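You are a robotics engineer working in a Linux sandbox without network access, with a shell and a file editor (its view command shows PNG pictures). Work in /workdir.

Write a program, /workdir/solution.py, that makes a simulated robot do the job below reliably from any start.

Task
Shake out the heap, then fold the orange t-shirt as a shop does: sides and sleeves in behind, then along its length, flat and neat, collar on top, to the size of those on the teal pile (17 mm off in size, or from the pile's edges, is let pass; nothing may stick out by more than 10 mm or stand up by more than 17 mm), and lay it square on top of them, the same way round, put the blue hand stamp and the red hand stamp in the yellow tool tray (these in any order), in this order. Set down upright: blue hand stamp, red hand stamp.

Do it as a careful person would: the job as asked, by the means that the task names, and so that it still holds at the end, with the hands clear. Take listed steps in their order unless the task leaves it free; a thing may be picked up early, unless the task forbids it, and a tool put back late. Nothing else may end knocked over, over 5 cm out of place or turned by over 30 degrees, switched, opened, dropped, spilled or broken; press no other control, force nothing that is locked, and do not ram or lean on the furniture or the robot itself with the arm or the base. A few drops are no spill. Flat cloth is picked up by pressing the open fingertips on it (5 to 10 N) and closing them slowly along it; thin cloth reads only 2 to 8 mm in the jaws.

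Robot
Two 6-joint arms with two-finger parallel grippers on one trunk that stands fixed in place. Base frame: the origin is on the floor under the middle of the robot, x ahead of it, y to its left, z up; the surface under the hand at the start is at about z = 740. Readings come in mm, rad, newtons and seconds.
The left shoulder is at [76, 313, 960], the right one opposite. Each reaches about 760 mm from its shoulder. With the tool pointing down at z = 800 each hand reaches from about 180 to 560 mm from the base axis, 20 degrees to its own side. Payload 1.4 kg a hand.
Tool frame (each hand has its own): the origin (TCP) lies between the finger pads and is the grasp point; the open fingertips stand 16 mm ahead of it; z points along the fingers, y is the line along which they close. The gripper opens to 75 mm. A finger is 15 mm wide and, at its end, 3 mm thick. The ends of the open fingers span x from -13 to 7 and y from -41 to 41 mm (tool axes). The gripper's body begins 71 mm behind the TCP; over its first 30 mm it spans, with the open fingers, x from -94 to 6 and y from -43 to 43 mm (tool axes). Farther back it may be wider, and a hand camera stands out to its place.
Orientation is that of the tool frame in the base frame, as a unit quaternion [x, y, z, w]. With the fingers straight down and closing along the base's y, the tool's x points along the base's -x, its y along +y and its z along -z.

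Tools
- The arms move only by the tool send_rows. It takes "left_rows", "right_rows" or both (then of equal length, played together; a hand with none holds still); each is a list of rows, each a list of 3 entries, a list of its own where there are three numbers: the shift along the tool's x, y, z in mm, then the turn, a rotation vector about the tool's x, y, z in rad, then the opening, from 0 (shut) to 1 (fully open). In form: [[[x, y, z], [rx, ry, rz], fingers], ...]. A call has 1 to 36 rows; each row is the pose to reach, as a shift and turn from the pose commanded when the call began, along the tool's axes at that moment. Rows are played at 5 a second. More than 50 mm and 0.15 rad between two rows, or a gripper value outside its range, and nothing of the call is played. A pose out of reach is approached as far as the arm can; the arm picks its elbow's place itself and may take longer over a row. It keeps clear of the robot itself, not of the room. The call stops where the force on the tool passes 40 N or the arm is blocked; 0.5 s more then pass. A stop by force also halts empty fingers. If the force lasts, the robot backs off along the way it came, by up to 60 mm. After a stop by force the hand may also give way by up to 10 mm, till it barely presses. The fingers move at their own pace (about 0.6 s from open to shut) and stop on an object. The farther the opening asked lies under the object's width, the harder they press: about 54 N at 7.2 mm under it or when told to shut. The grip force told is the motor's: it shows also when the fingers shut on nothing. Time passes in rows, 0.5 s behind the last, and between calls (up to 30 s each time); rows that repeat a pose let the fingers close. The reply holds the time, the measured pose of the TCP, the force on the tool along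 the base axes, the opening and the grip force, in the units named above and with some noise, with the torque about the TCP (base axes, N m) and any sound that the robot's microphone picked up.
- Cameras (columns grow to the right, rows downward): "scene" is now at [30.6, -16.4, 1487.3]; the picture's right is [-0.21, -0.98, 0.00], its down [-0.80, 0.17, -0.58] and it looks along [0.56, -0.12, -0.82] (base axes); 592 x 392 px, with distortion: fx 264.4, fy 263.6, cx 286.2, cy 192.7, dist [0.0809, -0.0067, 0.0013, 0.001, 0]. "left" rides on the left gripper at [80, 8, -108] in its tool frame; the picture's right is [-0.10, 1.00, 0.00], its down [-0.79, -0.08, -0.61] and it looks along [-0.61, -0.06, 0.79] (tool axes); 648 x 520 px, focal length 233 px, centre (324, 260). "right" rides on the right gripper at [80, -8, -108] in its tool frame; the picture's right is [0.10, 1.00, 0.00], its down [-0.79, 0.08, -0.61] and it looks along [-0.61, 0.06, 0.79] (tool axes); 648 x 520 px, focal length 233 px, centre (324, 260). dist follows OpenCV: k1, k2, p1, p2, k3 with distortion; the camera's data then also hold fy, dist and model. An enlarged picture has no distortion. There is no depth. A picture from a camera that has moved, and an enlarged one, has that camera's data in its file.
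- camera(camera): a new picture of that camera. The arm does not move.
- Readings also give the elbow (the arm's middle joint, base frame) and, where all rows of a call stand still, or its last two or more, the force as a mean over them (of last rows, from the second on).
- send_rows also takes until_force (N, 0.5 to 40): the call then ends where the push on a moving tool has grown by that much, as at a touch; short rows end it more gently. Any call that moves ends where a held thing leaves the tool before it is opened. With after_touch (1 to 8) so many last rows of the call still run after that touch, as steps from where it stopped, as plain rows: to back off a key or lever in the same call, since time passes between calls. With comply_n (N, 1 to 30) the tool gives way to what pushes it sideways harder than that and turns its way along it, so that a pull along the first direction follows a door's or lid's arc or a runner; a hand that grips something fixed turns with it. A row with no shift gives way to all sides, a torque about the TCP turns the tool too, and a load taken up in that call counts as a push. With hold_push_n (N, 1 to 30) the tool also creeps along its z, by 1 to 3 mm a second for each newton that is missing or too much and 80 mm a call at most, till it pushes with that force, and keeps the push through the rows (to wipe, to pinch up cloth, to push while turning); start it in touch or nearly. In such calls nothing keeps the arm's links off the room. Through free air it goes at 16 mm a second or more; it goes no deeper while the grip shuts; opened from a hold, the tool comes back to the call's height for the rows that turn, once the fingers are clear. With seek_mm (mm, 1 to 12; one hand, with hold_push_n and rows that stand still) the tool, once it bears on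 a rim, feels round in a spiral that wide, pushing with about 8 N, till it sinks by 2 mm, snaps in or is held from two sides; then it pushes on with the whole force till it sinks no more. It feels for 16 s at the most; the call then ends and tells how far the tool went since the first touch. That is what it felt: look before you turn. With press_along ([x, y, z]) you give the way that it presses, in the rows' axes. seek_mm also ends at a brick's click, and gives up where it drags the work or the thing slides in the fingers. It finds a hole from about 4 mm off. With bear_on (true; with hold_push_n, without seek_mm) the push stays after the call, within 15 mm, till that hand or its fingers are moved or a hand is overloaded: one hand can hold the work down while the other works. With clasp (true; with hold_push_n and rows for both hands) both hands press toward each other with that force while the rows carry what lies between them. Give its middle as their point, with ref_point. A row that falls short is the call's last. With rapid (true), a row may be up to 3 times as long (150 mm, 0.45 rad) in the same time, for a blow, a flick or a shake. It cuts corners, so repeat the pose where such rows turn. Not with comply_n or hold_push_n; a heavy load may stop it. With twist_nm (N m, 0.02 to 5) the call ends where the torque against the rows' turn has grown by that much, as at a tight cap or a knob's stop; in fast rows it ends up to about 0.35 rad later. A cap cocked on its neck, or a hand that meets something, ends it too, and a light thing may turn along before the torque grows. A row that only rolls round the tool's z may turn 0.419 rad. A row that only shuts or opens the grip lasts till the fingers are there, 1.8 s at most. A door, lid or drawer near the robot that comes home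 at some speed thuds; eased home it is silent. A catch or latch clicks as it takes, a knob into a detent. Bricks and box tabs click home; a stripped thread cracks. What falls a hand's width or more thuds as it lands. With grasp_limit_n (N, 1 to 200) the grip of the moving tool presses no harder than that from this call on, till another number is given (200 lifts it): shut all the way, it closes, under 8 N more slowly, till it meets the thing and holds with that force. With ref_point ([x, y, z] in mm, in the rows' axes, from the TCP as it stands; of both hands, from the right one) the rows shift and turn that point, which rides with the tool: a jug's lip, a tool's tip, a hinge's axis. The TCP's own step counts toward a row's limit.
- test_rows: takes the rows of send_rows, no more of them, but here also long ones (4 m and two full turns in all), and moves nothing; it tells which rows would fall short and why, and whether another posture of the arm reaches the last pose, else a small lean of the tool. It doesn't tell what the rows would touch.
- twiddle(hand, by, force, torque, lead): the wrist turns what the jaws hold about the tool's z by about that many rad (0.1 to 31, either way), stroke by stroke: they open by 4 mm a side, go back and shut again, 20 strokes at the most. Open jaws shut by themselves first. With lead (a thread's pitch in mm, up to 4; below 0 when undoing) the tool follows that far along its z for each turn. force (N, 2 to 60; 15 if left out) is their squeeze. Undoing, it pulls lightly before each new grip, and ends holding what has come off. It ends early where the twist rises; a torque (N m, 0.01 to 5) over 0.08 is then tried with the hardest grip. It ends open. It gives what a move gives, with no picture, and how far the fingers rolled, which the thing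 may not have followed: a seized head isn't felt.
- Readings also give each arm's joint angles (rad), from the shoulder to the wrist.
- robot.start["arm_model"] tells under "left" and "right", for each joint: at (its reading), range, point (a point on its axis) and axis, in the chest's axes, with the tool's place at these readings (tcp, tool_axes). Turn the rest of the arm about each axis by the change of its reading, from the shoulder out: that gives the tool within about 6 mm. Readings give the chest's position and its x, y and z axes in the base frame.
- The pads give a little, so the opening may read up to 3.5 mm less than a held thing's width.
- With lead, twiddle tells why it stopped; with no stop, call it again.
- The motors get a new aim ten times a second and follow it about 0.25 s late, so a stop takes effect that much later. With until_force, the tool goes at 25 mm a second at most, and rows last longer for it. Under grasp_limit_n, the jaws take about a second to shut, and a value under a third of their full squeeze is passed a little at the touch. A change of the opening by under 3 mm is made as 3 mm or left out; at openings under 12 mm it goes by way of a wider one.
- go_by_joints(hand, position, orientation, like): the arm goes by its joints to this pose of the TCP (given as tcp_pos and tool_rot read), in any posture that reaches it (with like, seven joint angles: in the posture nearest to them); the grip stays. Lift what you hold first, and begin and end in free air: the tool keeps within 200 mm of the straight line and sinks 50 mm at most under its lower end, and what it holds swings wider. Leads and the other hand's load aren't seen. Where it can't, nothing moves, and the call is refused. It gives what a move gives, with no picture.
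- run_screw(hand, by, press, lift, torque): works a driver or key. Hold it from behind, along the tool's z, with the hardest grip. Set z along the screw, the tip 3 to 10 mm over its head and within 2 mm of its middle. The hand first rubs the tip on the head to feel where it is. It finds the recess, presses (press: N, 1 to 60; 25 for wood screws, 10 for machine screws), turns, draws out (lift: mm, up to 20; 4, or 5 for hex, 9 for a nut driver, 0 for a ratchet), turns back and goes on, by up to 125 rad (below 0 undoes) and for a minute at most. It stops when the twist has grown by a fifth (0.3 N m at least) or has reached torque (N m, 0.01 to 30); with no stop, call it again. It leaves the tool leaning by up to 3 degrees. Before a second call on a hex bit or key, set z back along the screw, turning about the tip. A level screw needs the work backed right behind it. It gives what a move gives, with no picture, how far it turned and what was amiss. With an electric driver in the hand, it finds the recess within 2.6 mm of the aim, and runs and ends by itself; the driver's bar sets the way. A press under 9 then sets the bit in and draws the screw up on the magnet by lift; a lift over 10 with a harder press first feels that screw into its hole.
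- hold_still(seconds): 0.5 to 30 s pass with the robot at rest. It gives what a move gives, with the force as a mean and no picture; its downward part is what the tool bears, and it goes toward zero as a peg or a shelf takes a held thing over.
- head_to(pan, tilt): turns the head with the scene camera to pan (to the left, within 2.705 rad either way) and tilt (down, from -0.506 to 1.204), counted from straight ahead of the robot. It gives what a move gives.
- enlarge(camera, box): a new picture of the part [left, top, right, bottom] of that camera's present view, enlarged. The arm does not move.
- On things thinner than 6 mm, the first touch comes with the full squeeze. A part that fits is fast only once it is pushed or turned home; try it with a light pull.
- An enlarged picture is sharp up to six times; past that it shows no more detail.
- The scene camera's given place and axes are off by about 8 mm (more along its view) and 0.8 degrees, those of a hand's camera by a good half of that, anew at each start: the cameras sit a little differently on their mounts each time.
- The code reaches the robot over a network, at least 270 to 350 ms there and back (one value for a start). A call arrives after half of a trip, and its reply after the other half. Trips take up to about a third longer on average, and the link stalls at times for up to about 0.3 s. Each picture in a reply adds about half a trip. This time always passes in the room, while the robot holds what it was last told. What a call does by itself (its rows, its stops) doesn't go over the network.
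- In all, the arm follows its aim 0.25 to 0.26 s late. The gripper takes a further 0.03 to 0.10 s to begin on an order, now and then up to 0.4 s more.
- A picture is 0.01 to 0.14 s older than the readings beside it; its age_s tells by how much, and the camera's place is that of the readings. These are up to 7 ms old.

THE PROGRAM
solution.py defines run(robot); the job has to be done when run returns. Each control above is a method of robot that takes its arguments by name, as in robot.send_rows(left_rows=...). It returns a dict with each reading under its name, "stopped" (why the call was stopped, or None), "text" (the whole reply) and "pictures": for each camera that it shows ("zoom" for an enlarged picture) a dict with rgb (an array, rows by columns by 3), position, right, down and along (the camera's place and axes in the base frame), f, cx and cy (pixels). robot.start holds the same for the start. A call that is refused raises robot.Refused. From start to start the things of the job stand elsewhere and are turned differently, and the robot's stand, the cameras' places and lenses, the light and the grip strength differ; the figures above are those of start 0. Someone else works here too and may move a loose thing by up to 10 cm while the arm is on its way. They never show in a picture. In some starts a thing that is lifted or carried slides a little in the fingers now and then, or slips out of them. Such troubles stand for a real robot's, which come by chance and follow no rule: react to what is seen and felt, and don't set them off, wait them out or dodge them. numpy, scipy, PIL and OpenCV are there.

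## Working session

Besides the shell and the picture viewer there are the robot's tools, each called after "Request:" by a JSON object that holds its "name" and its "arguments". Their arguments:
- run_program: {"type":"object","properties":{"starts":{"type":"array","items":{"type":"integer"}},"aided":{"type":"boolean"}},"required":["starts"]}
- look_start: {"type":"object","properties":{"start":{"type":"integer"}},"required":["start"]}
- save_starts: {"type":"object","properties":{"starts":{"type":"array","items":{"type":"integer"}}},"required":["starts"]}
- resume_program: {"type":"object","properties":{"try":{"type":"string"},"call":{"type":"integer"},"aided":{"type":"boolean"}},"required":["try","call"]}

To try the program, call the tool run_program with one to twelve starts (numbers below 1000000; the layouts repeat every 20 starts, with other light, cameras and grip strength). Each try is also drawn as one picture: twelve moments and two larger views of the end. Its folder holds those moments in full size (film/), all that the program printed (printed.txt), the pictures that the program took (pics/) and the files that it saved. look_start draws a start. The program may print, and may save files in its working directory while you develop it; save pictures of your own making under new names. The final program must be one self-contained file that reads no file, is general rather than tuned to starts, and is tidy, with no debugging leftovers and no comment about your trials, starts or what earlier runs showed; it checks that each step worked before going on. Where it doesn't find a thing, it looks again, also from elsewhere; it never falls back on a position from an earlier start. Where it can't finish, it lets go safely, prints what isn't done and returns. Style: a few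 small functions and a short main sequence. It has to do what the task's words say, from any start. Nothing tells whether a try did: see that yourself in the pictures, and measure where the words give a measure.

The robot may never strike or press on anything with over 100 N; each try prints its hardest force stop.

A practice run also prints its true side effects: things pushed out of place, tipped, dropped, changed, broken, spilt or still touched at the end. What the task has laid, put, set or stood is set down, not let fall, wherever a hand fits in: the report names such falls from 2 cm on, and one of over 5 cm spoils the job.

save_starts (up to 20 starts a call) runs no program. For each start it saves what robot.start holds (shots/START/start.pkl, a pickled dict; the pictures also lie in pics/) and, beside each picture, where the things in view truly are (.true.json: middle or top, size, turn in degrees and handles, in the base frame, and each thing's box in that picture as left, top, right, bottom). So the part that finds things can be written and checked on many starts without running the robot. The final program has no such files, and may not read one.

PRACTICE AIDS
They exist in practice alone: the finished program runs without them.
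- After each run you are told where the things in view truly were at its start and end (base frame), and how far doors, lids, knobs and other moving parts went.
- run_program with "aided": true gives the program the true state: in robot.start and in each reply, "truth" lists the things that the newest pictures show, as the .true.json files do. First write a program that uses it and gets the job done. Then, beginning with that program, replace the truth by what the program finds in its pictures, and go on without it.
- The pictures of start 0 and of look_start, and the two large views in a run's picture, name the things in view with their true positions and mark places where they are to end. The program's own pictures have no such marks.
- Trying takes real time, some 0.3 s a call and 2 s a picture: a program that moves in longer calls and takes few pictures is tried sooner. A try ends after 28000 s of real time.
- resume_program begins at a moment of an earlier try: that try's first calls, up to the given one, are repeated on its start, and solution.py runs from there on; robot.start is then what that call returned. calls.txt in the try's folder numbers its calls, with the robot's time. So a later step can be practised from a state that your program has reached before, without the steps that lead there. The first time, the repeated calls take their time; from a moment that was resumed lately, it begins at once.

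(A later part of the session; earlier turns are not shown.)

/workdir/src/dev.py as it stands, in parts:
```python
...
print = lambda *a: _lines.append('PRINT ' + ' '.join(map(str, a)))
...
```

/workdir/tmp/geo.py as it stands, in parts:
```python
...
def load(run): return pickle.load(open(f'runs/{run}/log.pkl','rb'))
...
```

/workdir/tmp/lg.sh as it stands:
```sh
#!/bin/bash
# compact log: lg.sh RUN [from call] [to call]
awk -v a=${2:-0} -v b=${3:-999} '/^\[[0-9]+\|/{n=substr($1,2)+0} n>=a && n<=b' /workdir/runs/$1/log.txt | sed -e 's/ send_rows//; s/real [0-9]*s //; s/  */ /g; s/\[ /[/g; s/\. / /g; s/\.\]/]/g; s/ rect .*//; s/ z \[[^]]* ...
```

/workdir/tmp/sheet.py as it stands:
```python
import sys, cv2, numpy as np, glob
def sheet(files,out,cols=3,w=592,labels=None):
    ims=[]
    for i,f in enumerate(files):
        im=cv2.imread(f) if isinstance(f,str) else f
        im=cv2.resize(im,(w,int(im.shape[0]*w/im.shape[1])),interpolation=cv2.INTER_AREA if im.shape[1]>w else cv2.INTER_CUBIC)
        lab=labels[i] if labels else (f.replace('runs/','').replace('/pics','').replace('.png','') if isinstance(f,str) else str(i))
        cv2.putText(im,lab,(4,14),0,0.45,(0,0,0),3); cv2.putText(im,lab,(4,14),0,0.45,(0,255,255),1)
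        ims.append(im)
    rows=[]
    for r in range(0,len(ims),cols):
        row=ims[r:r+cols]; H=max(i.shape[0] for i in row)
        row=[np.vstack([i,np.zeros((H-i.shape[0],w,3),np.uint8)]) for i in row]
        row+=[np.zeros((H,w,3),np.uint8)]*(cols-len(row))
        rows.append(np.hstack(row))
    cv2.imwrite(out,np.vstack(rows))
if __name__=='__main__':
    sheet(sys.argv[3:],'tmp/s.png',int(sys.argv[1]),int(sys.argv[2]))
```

Request:
{"name": "resume_program", "arguments": {"try": "041_start12", "call": 53, "aided": true}}

```text
start 12: the program ran to its end; ended at 195 s after 29 calls; force stops 0; side effects: none; picture: runs/046_start12/film.png
truly, at the start (base frame, mm): orange t-shirt middle [334.0, -258.0, 772.0], its own corners (two of the hem, then the upper outer ends) [[330.0, -179.0, 741.0], [339.0, -251.0, 741.0], [236.0, -307.0, 741.0], [411.0, -203.0, 741.0]], the middle of its top edge [312.0, -342.0, 745.0], 21% lying open; blue hand stamp middle [522.0, 244.0, 771.0], turned -96.0 degrees; tray top [583.0, 351.0, 753.0], turned -96.0 degrees; red hand stamp middle [611.0, 234.0, 771.0], turned -96.0 degrees; folded teal t-shirt middle [323.0, 328.0, 780.0], turned -91.0 degrees; folded teal t-shirt middle [318.0, 334.0, 759.0], turned -94.0 degrees; shirt pile ware board middle [321.0, 331.0, 744.0], turned -93.0 degrees; yellow tool tray middle [583.0, 351.0, 764.0], turned -96.0 degrees; class ware board middle [580.0, 318.0, 744.0], turned -96.0 degrees
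truly, at the end (base frame, mm): orange t-shirt middle [356.0, -49.0, 752.0], its own corners (two of the hem, then the upper outer ends) [[263.0, 18.0, 761.0], [288.0, -116.0, 763.0], [318.0, -15.0, 756.0], [322.0, -94.0, 752.0]], the middle of its top edge [245.0, -66.0, 743.0], 29% lying open; blue hand stamp middle [522.0, 244.0, 771.0], turned -96.0 degrees; tray top [583.0, 351.0, 753.0], turned -96.0 degrees; red hand stamp middle [611.0, 234.0, 771.0], turned -96.0 degrees; folded teal t-shirt middle [324.0, 328.0, 780.0], turned -91.0 degrees; folded teal t-shirt middle [318.0, 334.0, 759.0], turned -94.0 degrees; shirt pile ware board middle [321.0, 331.0, 744.0], turned -93.0 degrees; yellow tool tray middle [583.0, 351.0, 764.0], turned -96.0 degrees; class ware board middle [580.0, 318.0, 744.0], turned -96.0 degrees
```

```bash
cd /workdir && bash tmp/lg.sh 046_start12 0 60 530 | sed 's/register.*hand off spot//' | cut -c1-450; grep -E 'Mishap|Error' runs/046_start12/log.txt | tail -1; python3 tmp/sheet.py 3 560 runs/046_start12/*z_*.png runs/046_start12/*_pack.png
```

```text
 | truth [[629,137,742],[661,-158,744],[333,-284,753],[281,187,745]] neck [226.0,-62.0,742.0] open 0.98 top 760.00
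[2|34] t=115.9  | l goal [300 190 770] err [3 3.6 3.5] F [-1 0.1 1 ] gap 37.8 |  [6 0.6]
[4|35] t=118.8  | l goal [296 187 737] err [3.5 2.6 8 ] F [0.1 0.5 1.9] gap 37.8 |  [1.4 -0.7]
[6|36] t=126.7  | l goal [298 187 744] err [0.9 0 -0.3] F [1.5 0.3 0.8] gap 3.7 | pinched left miss [-1.4 0.7 0 ] z 743.66 gap 3.70 offset [-12.9 -7.8 0.8] view 0.94
[7|37] t=130.1  | l goal [312 -65 755] err [-1.3 2 5.7] F [-2.9 4.1 1.9] gap 3.7 | sleeve left 100.10 231.04 end [82.9 -21.8] 760.71
[8|38] t=135.7  | l goal [250 520 965] err [-5.4 -0.2 -1.6] F [-0.8 -2 -2.1] gap 74.6 | truth [[632,60,747],[656,-155,744],[333,-283,750],[300,-90,755]] neck [225.0,-56.0,742.0] open 0.75 top 765.00
[10|39] t=138.9  | r goal [353 -268 769] err [3.3 -0.1 -1 ] F [-0.4 -0.4 -0.4] gap 37.6 |  [12.3 8.9]
[12|40] t=141.8  | r goal [349 -268 735] err [2.6 0.9 5.3] F [-0.8 0.1 6.8] gap 37.4 |  [-1.6 2.4]
[14|41] t=150.0  | r goal [350 -267 743] err [1.7 3.5 0.6] F [1.1 0.1 5.6] gap 3.5 | pinched right miss [1.6 -2.4 0 ] z 743.34 gap 3.50 offset [-12 -9 -2.7] view 0.83
[15|42] t=153.5  | r goal [307 -17 755] err [2.3 1.6 -0.4] F [-1.4 -2.6 1.5] gap 3.3 | sleeve right 102.40 230.54 end [86.5 25.4] 754.62
[16|43] t=158.3  | r goal [305 -400 965] err [0.9 3 -4.5] F [-1 0.7 -1.5] gap 74.6 | truth [[629,57,747],[646,-93,747],[301,-14,763],[298,-90,754]] neck [223.0,-60.0,743.0] open 0.54 top 766.00 | strip [221.1 -54.6] 0.12  | [[-95 -96 -97 -96 -96 -95 -96 -94 -93 -94 -94 -93 -94 -93 -92 -92 -90 -89 -90 -90] | [100 101 100 98 95 94 92 94 94 95 94 93 93 93 92 93 92 91 91 91]]
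[19|44] t=164.6  | l goal [637 73 771] err [2.7 2 10.1] F [-0.2 0.2 1.4] gap 53.5 | r goal [657 -78 771] err [5.6 -0.3 6 ] F [1 -0.8 0.8] gap 53.7
[20|45] t=167.4  | l goal [624 76 722] err [13.3 -3.3 23.1] F [0.8 0.2 3.8] gap 53.7
[21|46] t=171.2  | l goal [635 71 745] err [0.9 -6.2 8 ] F [-6 2.7 1.5] gap 4.2 | pinched left miss [0.4 1 0 ] z 753.37 gap 4.20 offset [-12.9 -7.8 -0.6] view 0.36
[22|47] t=174.3  | r goal [640 -83 720] err [25.8 12.4 35.1] F [1.8 0 6.7] gap 53.7
[23|48] t=178.1  | r goal [652 -78 745] err [2.7 6.2 7.2] F [-4.2 -0.8 0.4] gap 4.6 | pinched right miss [-9 -8.2 0 ] z 752.00 gap 4.60 offset [-12 -9 10.3] view 0.29
[24|49] t=183.6  | l goal [297 36 768] err [6.3 -5.2 4 ] F [-0.9 0.7 0.7] gap 4.0 | r goal [316 -125 768] err [3 6.9 0.6] F [0 0.5 0.2] gap 4.6 | fold end [(([91.6,75.3]),772),(([89.9,-74.3]),769)]
[25|50] t=190.4  | l goal [250 520 965] err [-0.3 -2.4 -1.1] F [-1.1 -2.1 -1.8] gap 74.6 | r goal [305 -400 965] err [0.7 3.6 -5.5] F [-0.3 0.2 0.1] gap 75.0 | pile [328.7 333 ] -0.01 [[6.7 18.2 7.3] | [225.8 229.8 230.8]] [[-92.3 -91.6 -86.3] | [89.3 82.4 77.3]] {'name': 'folded teal t-shirt','centre': [324.0,328.0,780.0],'size': [189.0,229.0,21.0],'yaw': -91.0,'tilt': 0,'foot_top_z': [770.0,790.0]} | truth [[263,18,761],[288,-116,763],[318,-15,
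[29|51] t=194.4 ["left hand out of reach,approached as far as the arm can: row 6 (row 6: the arm would meet the robot's body; short by 17.0 mm and 0.07 rad)"] | l goal [276 4 776] err [-18.4 341.3 154.1] F [0.5 1.1 0.7] gap 69.5 | r goal [295 -114 776] err [5.6 -178.7 153.5] F [0.3 -0.3 1.8] gap 70.0 |Traceback (most recent call last): | File "solution.py",line 978,in run | try: _run(_Logged(robot)) | ~~~~^^^^^^^^^^^^^^^^ | File "solution.py",lin
<run_path>.Mishap: a move was cut short (out of reach)
```

View /workdir/tmp/s.png

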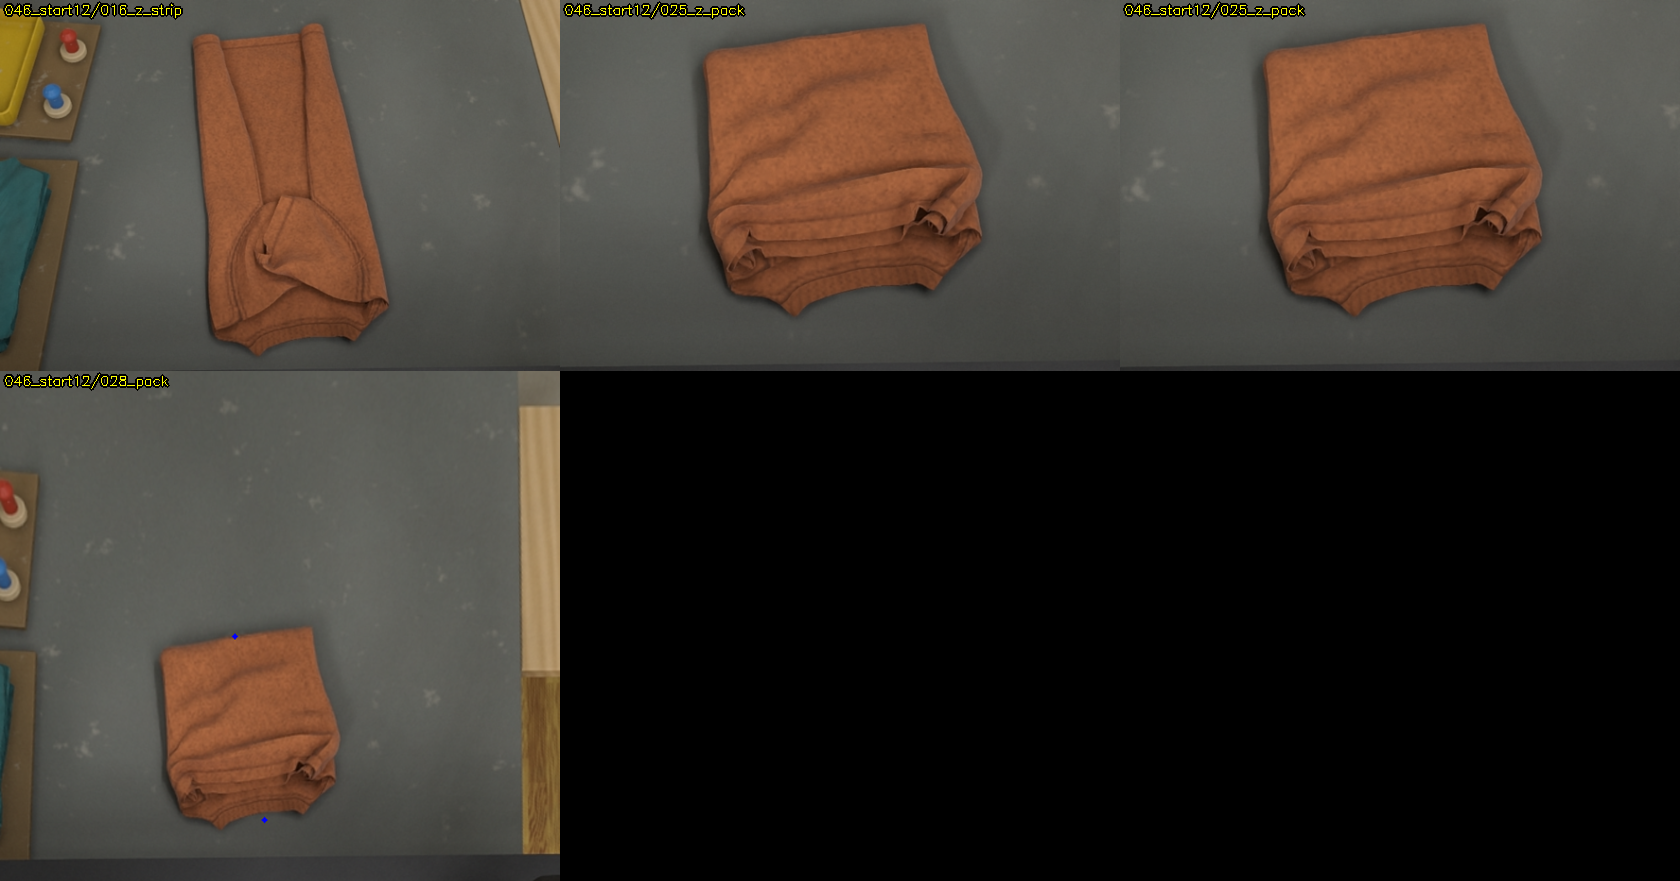

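```bash
cd /workdir && sed -n '54,82p' runs/046_start12/calls.txt | tr '\n' ';'; grep -E 'truth|pack|^ *\[' runs/046_start12/log.txt | tail -6 | cut -c1-330; python3 - <<'E'
import pickle
L=pickle.load(open('/workdir/runs/046_start12/log.pkl','rb'))
print(L[6][1]['text'][:900])
E
```

```text
54 112.5 s enlarge;55 115.9 s send_rows;56 116.2 s camera;57 118.8 s send_rows;58 119.1 s camera;59 126.7 s send_rows;60 130.1 s send_rows;61 135.7 s send_rows;62 136.1 s enlarge;63 138.9 s send_rows;64 139.3 s camera;65 141.8 s send_rows;66 142.2 s camera;67 150.0 s send_rows;68 153.5 s send_rows;69 158.3 s send_rows;70 158.6 s enlarge;71 159.2 s enlarge;72 164.6 s send_rows;73 167.4 s send_rows;74 171.2 s send_rows;75 174.3 s send_rows;76 178.1 s send_rows;77 183.6 s send_rows;78 190.4 s send_rows;79 190.8 s enlarge;80 191.4 s enlarge;81 192.0 s enlarge;82 194.4 s send_rows; [224. 226. 227. 226. 226. 227. 228. 227. 226. 225. 226.]] 
 [[ -92.  -95. -101. -106. -104. -101.  -97.  -94.  -93.  -94.]
 [ 100.  103.  107.  106.  103.  101.   98.   97.   95.   94.]]
[29|51] send_rows real 2s t=194.4 ["left hand out of reach, approached as far as the arm can: row 6 (row 6: the arm would meet the robot's body; short by 17.0 mm and 0.07 rad)"]
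    lay_on_pile(rig, pile, lift_pack(rig, frame))
  File "solution.py", line 779, in lift_pack
time: 126.7
left_tcp_pos: [287.8, 180.6, 760.4]
left_tool_rot: [-0.054, 0.99, -0.056, -0.119]
left_wrist_force: [1.5, 0.3, 0.8]
left_ft_torque: [-0.04, -0.02, 0.01]
left_finger_gap: 3.7
left_finger_force: 19.4
left_joint angles: [0.298, 0.618, 0.0, 2.058, 0.653, 1.384, 0.389]
left_elbow: [225.0, 248.9, 1174.8]
right_tcp_pos: [296.2, -395.0, 973.5]
right_tool_rot: [0.193, 0.971, -0.031, 0.139]
right_wrist_force: [1.3, -0.1, 0.0]
right_ft_torque: [0.0, 0.02, 0.03]
right_finger_gap: 74.6
right_finger_force: 0.1
right_joint angles: [-0.379, -0.166, 0.0, 1.991, 1.028, 1.581, 0.014]
right_elbow: [38.0, -291.0, 1219.9]
left joints allow a turn about the tool's z of: [2.618, -1.745]
chest position: [0.2, 0.2, 960.0]
chest axes: [[1.0, 0.0, 0.0], [0.0, 1.0, 0.0], [0.0, 0.0, 1.0]]
head pan, tilt: [-0.002, 1.051]
```

View /workdir/runs/046_start12/film.png

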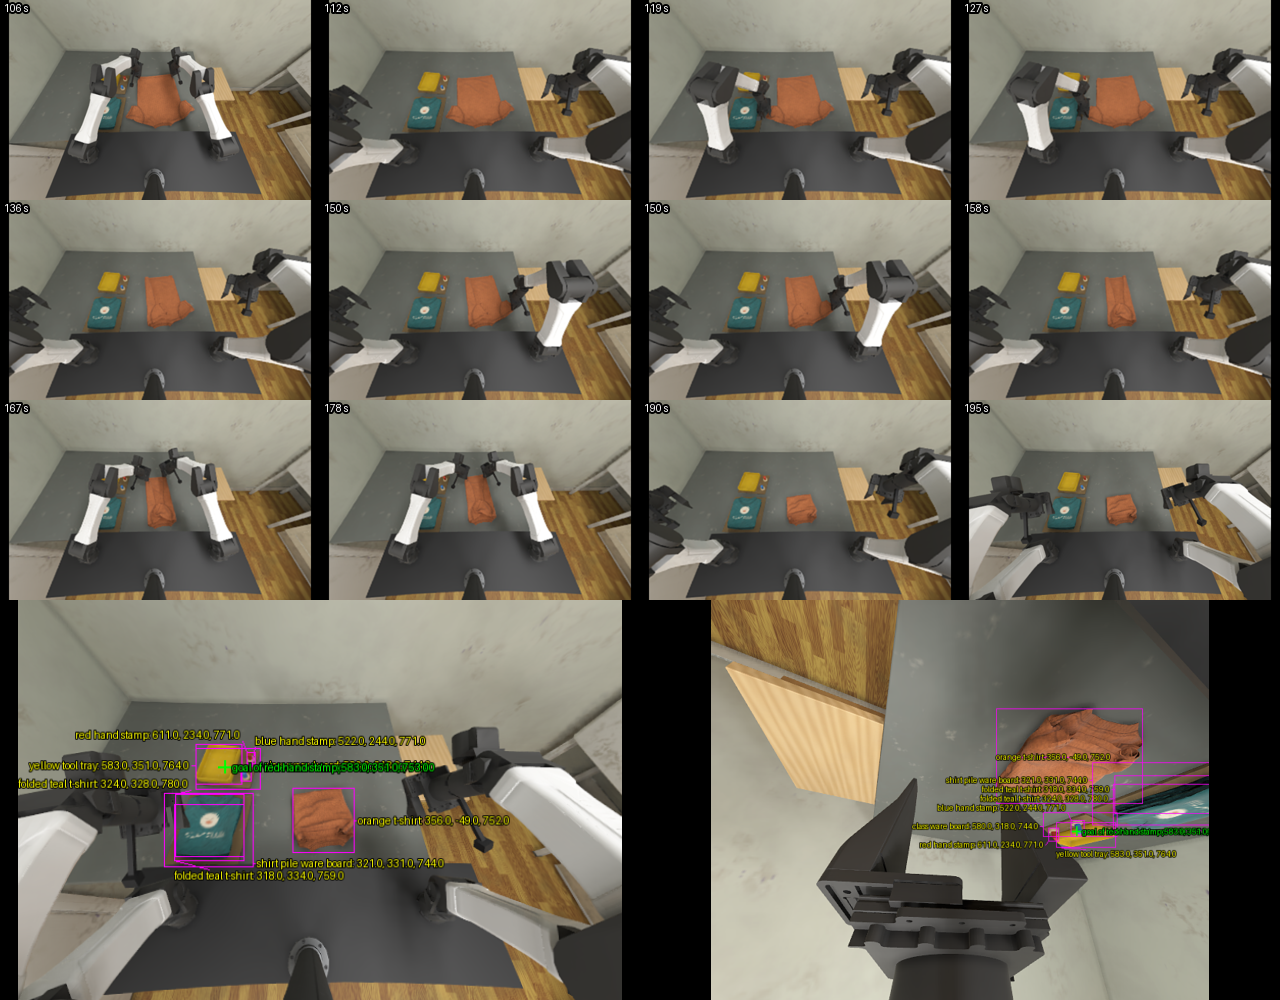

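```bash
cd /workdir && cat tmp/dry3.py; cat exp/e3.py; ls runs/040_start0/*.png | tail -12; grep -A3 -E 'land:|final' runs/040_start0/log.txt | cut -c1-260 | tail -22
```

```text
"""kinematic check of the shirt paths with a made-up view"""
import sys; sys.path.insert(0,'/workdir/tmp'); sys.path.insert(0,'/workdir')
from dry2 import *
import cv2
def shape_view(poly,z=744):
    m=S.Map.__new__(S.Map); area=(100,900,-450,600); m.origin=S.vec(area[0],area[2]); m.z=z
    m.xy=np.stack(np.meshgrid(np.arange(*area[:2],1.5),np.arange(*area[2:],1.5),indexing='ij'),-1)
    mask=np.zeros(m.xy.shape[:2],np.uint8); cv2.fillPoly(mask,[((np.array(poly)-m.origin)/1.5)[:,::-1].astype(np.int32)],1)
    m.shape=mask>0; m.edge=m.outline(m.shape); m.middle=m.xy[m.shape].mean(0); return m
half=[(12,0),(0,50),(29,92),(104,240),(191,207),(179,164),(436,164)]
flat=half+[(u,-v) for u,v in half[::-1]]
strip=[(0,92),(436,92),(436,-92),(0,-92)]
packp=[(0,92),(228,92),(228,-92),(0,-92)]
S.draw=lambda *a,**k:None; S.tell=lambda:None
S.shift_seen=lambda *a,**k:(np.zeros(2),0.0)
S.hand_picture=lambda *a:None
cur={}; S.show=lambda *a:None
def _press(self,hand,*legs,force=3): self.move(*legs)
def _touch(self,hand,force=3): self.move(self.shifted(S.vec(0,0,-8),[hand]))
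S.Rig.press=_press; S.Rig.touch_down=_touch
S.look=lambda *a,**k:cur['v']
for n,py in ((0,330),(4,239),(5,397)):
    f=Fake(n); rig=S.Rig(f); S.park(rig); print('=== start',n)
    y=np.clip(py-370,-130,-55); lane=S.Frame(S.vec(230,y),np.arctan2(-15-y,420) if y>-100 else 0.15)
    def step(name,fn):
        c=f.calls; t=f.t; r=fn(); print('   ^',name,'calls',c+1,f.calls,'t',round(f.t-t)); return r
    heap=shape_view([(412,-203),(360,-154),(250,-250),(238,-307),(320,-340)])
    cur['v']=shape_view([(262,30),(578,30),(578,-200),(262,-200)])
    pr=iter([False,True,False,False,False]); S.shows_front=lambda *a:next(pr)
    step('open_up',lambda:S.open_up(rig,heap,max(y-25,-110)))
    hem=(S.vec(560,y-25+150),S.vec(560,y-25-150),S.vec(1,0))
    step('take_hem',lambda:S.take_hem(rig,heap,hem,y+10))
    cur['v']=shape_view([lane.at(*p) for p in flat])
    fr=step('lay',lambda:S.lay_flat(rig,lane))
    step('hem sides',lambda:S.fold_hem_sides(rig,fr))
    for h in S.SIDE: step('sleeve',lambda:S.fold_sleeve(rig,fr,h))
    cur['v']=shape_view([lane.at(*p) for p in strip])
    fr=step('length',lambda:S.fold_length(rig,fr))
    cur['v']=shape_view([lane.at(*p) for p in packp]); f.thick=7
    L=step('lift',lambda:S.lift_pack(rig,fr))
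    pile=S.Frame(S.vec(320+114,py),np.pi); cur['v']=shape_view([pile.at(*p) for p in packp])
    step('pile',lambda:S.lay_on_pile(rig,pile,L))
def experiment(robot):
    rig = Rig(robot)
    calibrate(rig)
    pile = find_pile(rig)
    variant = {0: 'a', 1: 'b', 2: 'c', 4: 'a', 13: 'b', 9: 'b', 12: 'a', 18: 'c'}.get(layout(), 'b'); note('VARIANT', variant, layout())
    y = np.clip(pile.at(115, 0)[1] - 370, -130, -55)
    lane = Frame(vec(230, y), np.arctan2(-15 - y, 420) if y > -100 else 0.15); keep(lane=lane, pile=pile)
    frame = shake_out(rig, lane); keep(frame=frame)
    if variant == 'c':
        fold_hem_sides(rig, frame, 8); zoom(rig, 'hemzoom', frame.at(380, 0), 130)
    else:
        let_go(rig)
    for hand in SIDE:
        fold_sleeve(rig, frame, hand)
    if variant != 'c':
        take_hem_corners(rig, frame)
        fold_hem_sides(rig, frame, 22 if variant == 'a' else 8)
    zoom(rig, 'hemzoom', frame.at(380, 0), 130)
    frame = fold_length(rig, frame); keep(frame=frame)
    zoom(rig, 'packzoom', frame.at(115, 0), 150)
    pile = find_pile(rig); keep(pile=pile)
    lay_on_pile(rig, pile, lift_pack(rig, frame))
    zoom(rig, 'finalzoom', pile.at(115, 0), 150, 790)
runs/040_start0/088_corners.png
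runs/040_start0/103_hemzoom.png
runs/040_start0/105_strip.png
runs/040_start0/116_packzoom.png
runs/040_start0/118_pile.png
runs/040_start0/119_pack.png
runs/040_start0/131_land.png
runs/040_start0/135_land.png
runs/040_start0/139_land.png
runs/040_start0/141_final.png
runs/040_start0/141_finalzoom.png
runs/040_start0/film.png
      land: fold [-2.5 -6.8] middle [10.7  5.6] [(([ 60.6, -60.4]), 809), (([55.7, 58.9]), 820)]
[132|98] send_rows real 24s t=317.8 
        l goal [ 205.  406. 1000.] z [ 0.3 -0.2 -0.9] err [ 0.6 -5.9 -7.1] F [-1.  -2.2 -0.8] gap 4.8
        r goal [ 205.  272. 1000.] z [ 0.   0.6 -0.8] err [ 1.5  5.7 -8. ] F [2.  6.1 1.5] gap 6.4
--
      land: fold [ 7.2 -1.5] middle [5.4 3.3] [(([ 63.3, -71.5]), 809), (([62. , 50.3]), 818)]
[136|101] send_rows real 24s t=326.9 
        l goal [ 203.  411. 1000.] z [ 0.3 -0.2 -0.9] err [ 1.  -4.9 -7. ] F [-0.4 -1.1 -1.2] gap 4.7
        r goal [ 199.  277. 1000.] z [ 0.   0.6 -0.8] err [  1.2   5.9 -14.1] F [ 0.1  1.2 -1.6] gap 6.2
--
      land: fold [ 1.2 -9.8] middle [3.2 1.8] [(([ 53.3, -78.2]), 808), (([61.4, 44.4]), 820)]
[140|104] send_rows real 37s t=345.0 
        l goal [250. 520. 965.] z [ 0.2  0.2 -1. ] err [ 5.4 -2.2 -3.4] F [0.6 0.8 1.9] gap 74.6
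        r goal [ 305. -400.  965.] z [ 0.3 -0.1 -1. ] err [-1.8  3.9 -6.4] F [0.4 0.9 0.1] gap 74.9
--
      final [[ 30.  36.  33.  28.  27.  27.  27.  21.  23.  29.  42.]
 [229. 231. 231. 231. 231. 230. 230. 227. 225. 222. 221.]] 
 [[ -79.  -98. -106. -106. -104. -105. -108. -111. -112. -109.]
 [  61.   82.  103.  115.  124.  129.  128.  123.  122.  114.]]
```

```bash
cd /workdir && python3 tmp/sheet.py 4 450 runs/040_start0/*_pack.png runs/040_start0/*_land.png runs/040_start0/*_final.png
```

```text
(no output)
```

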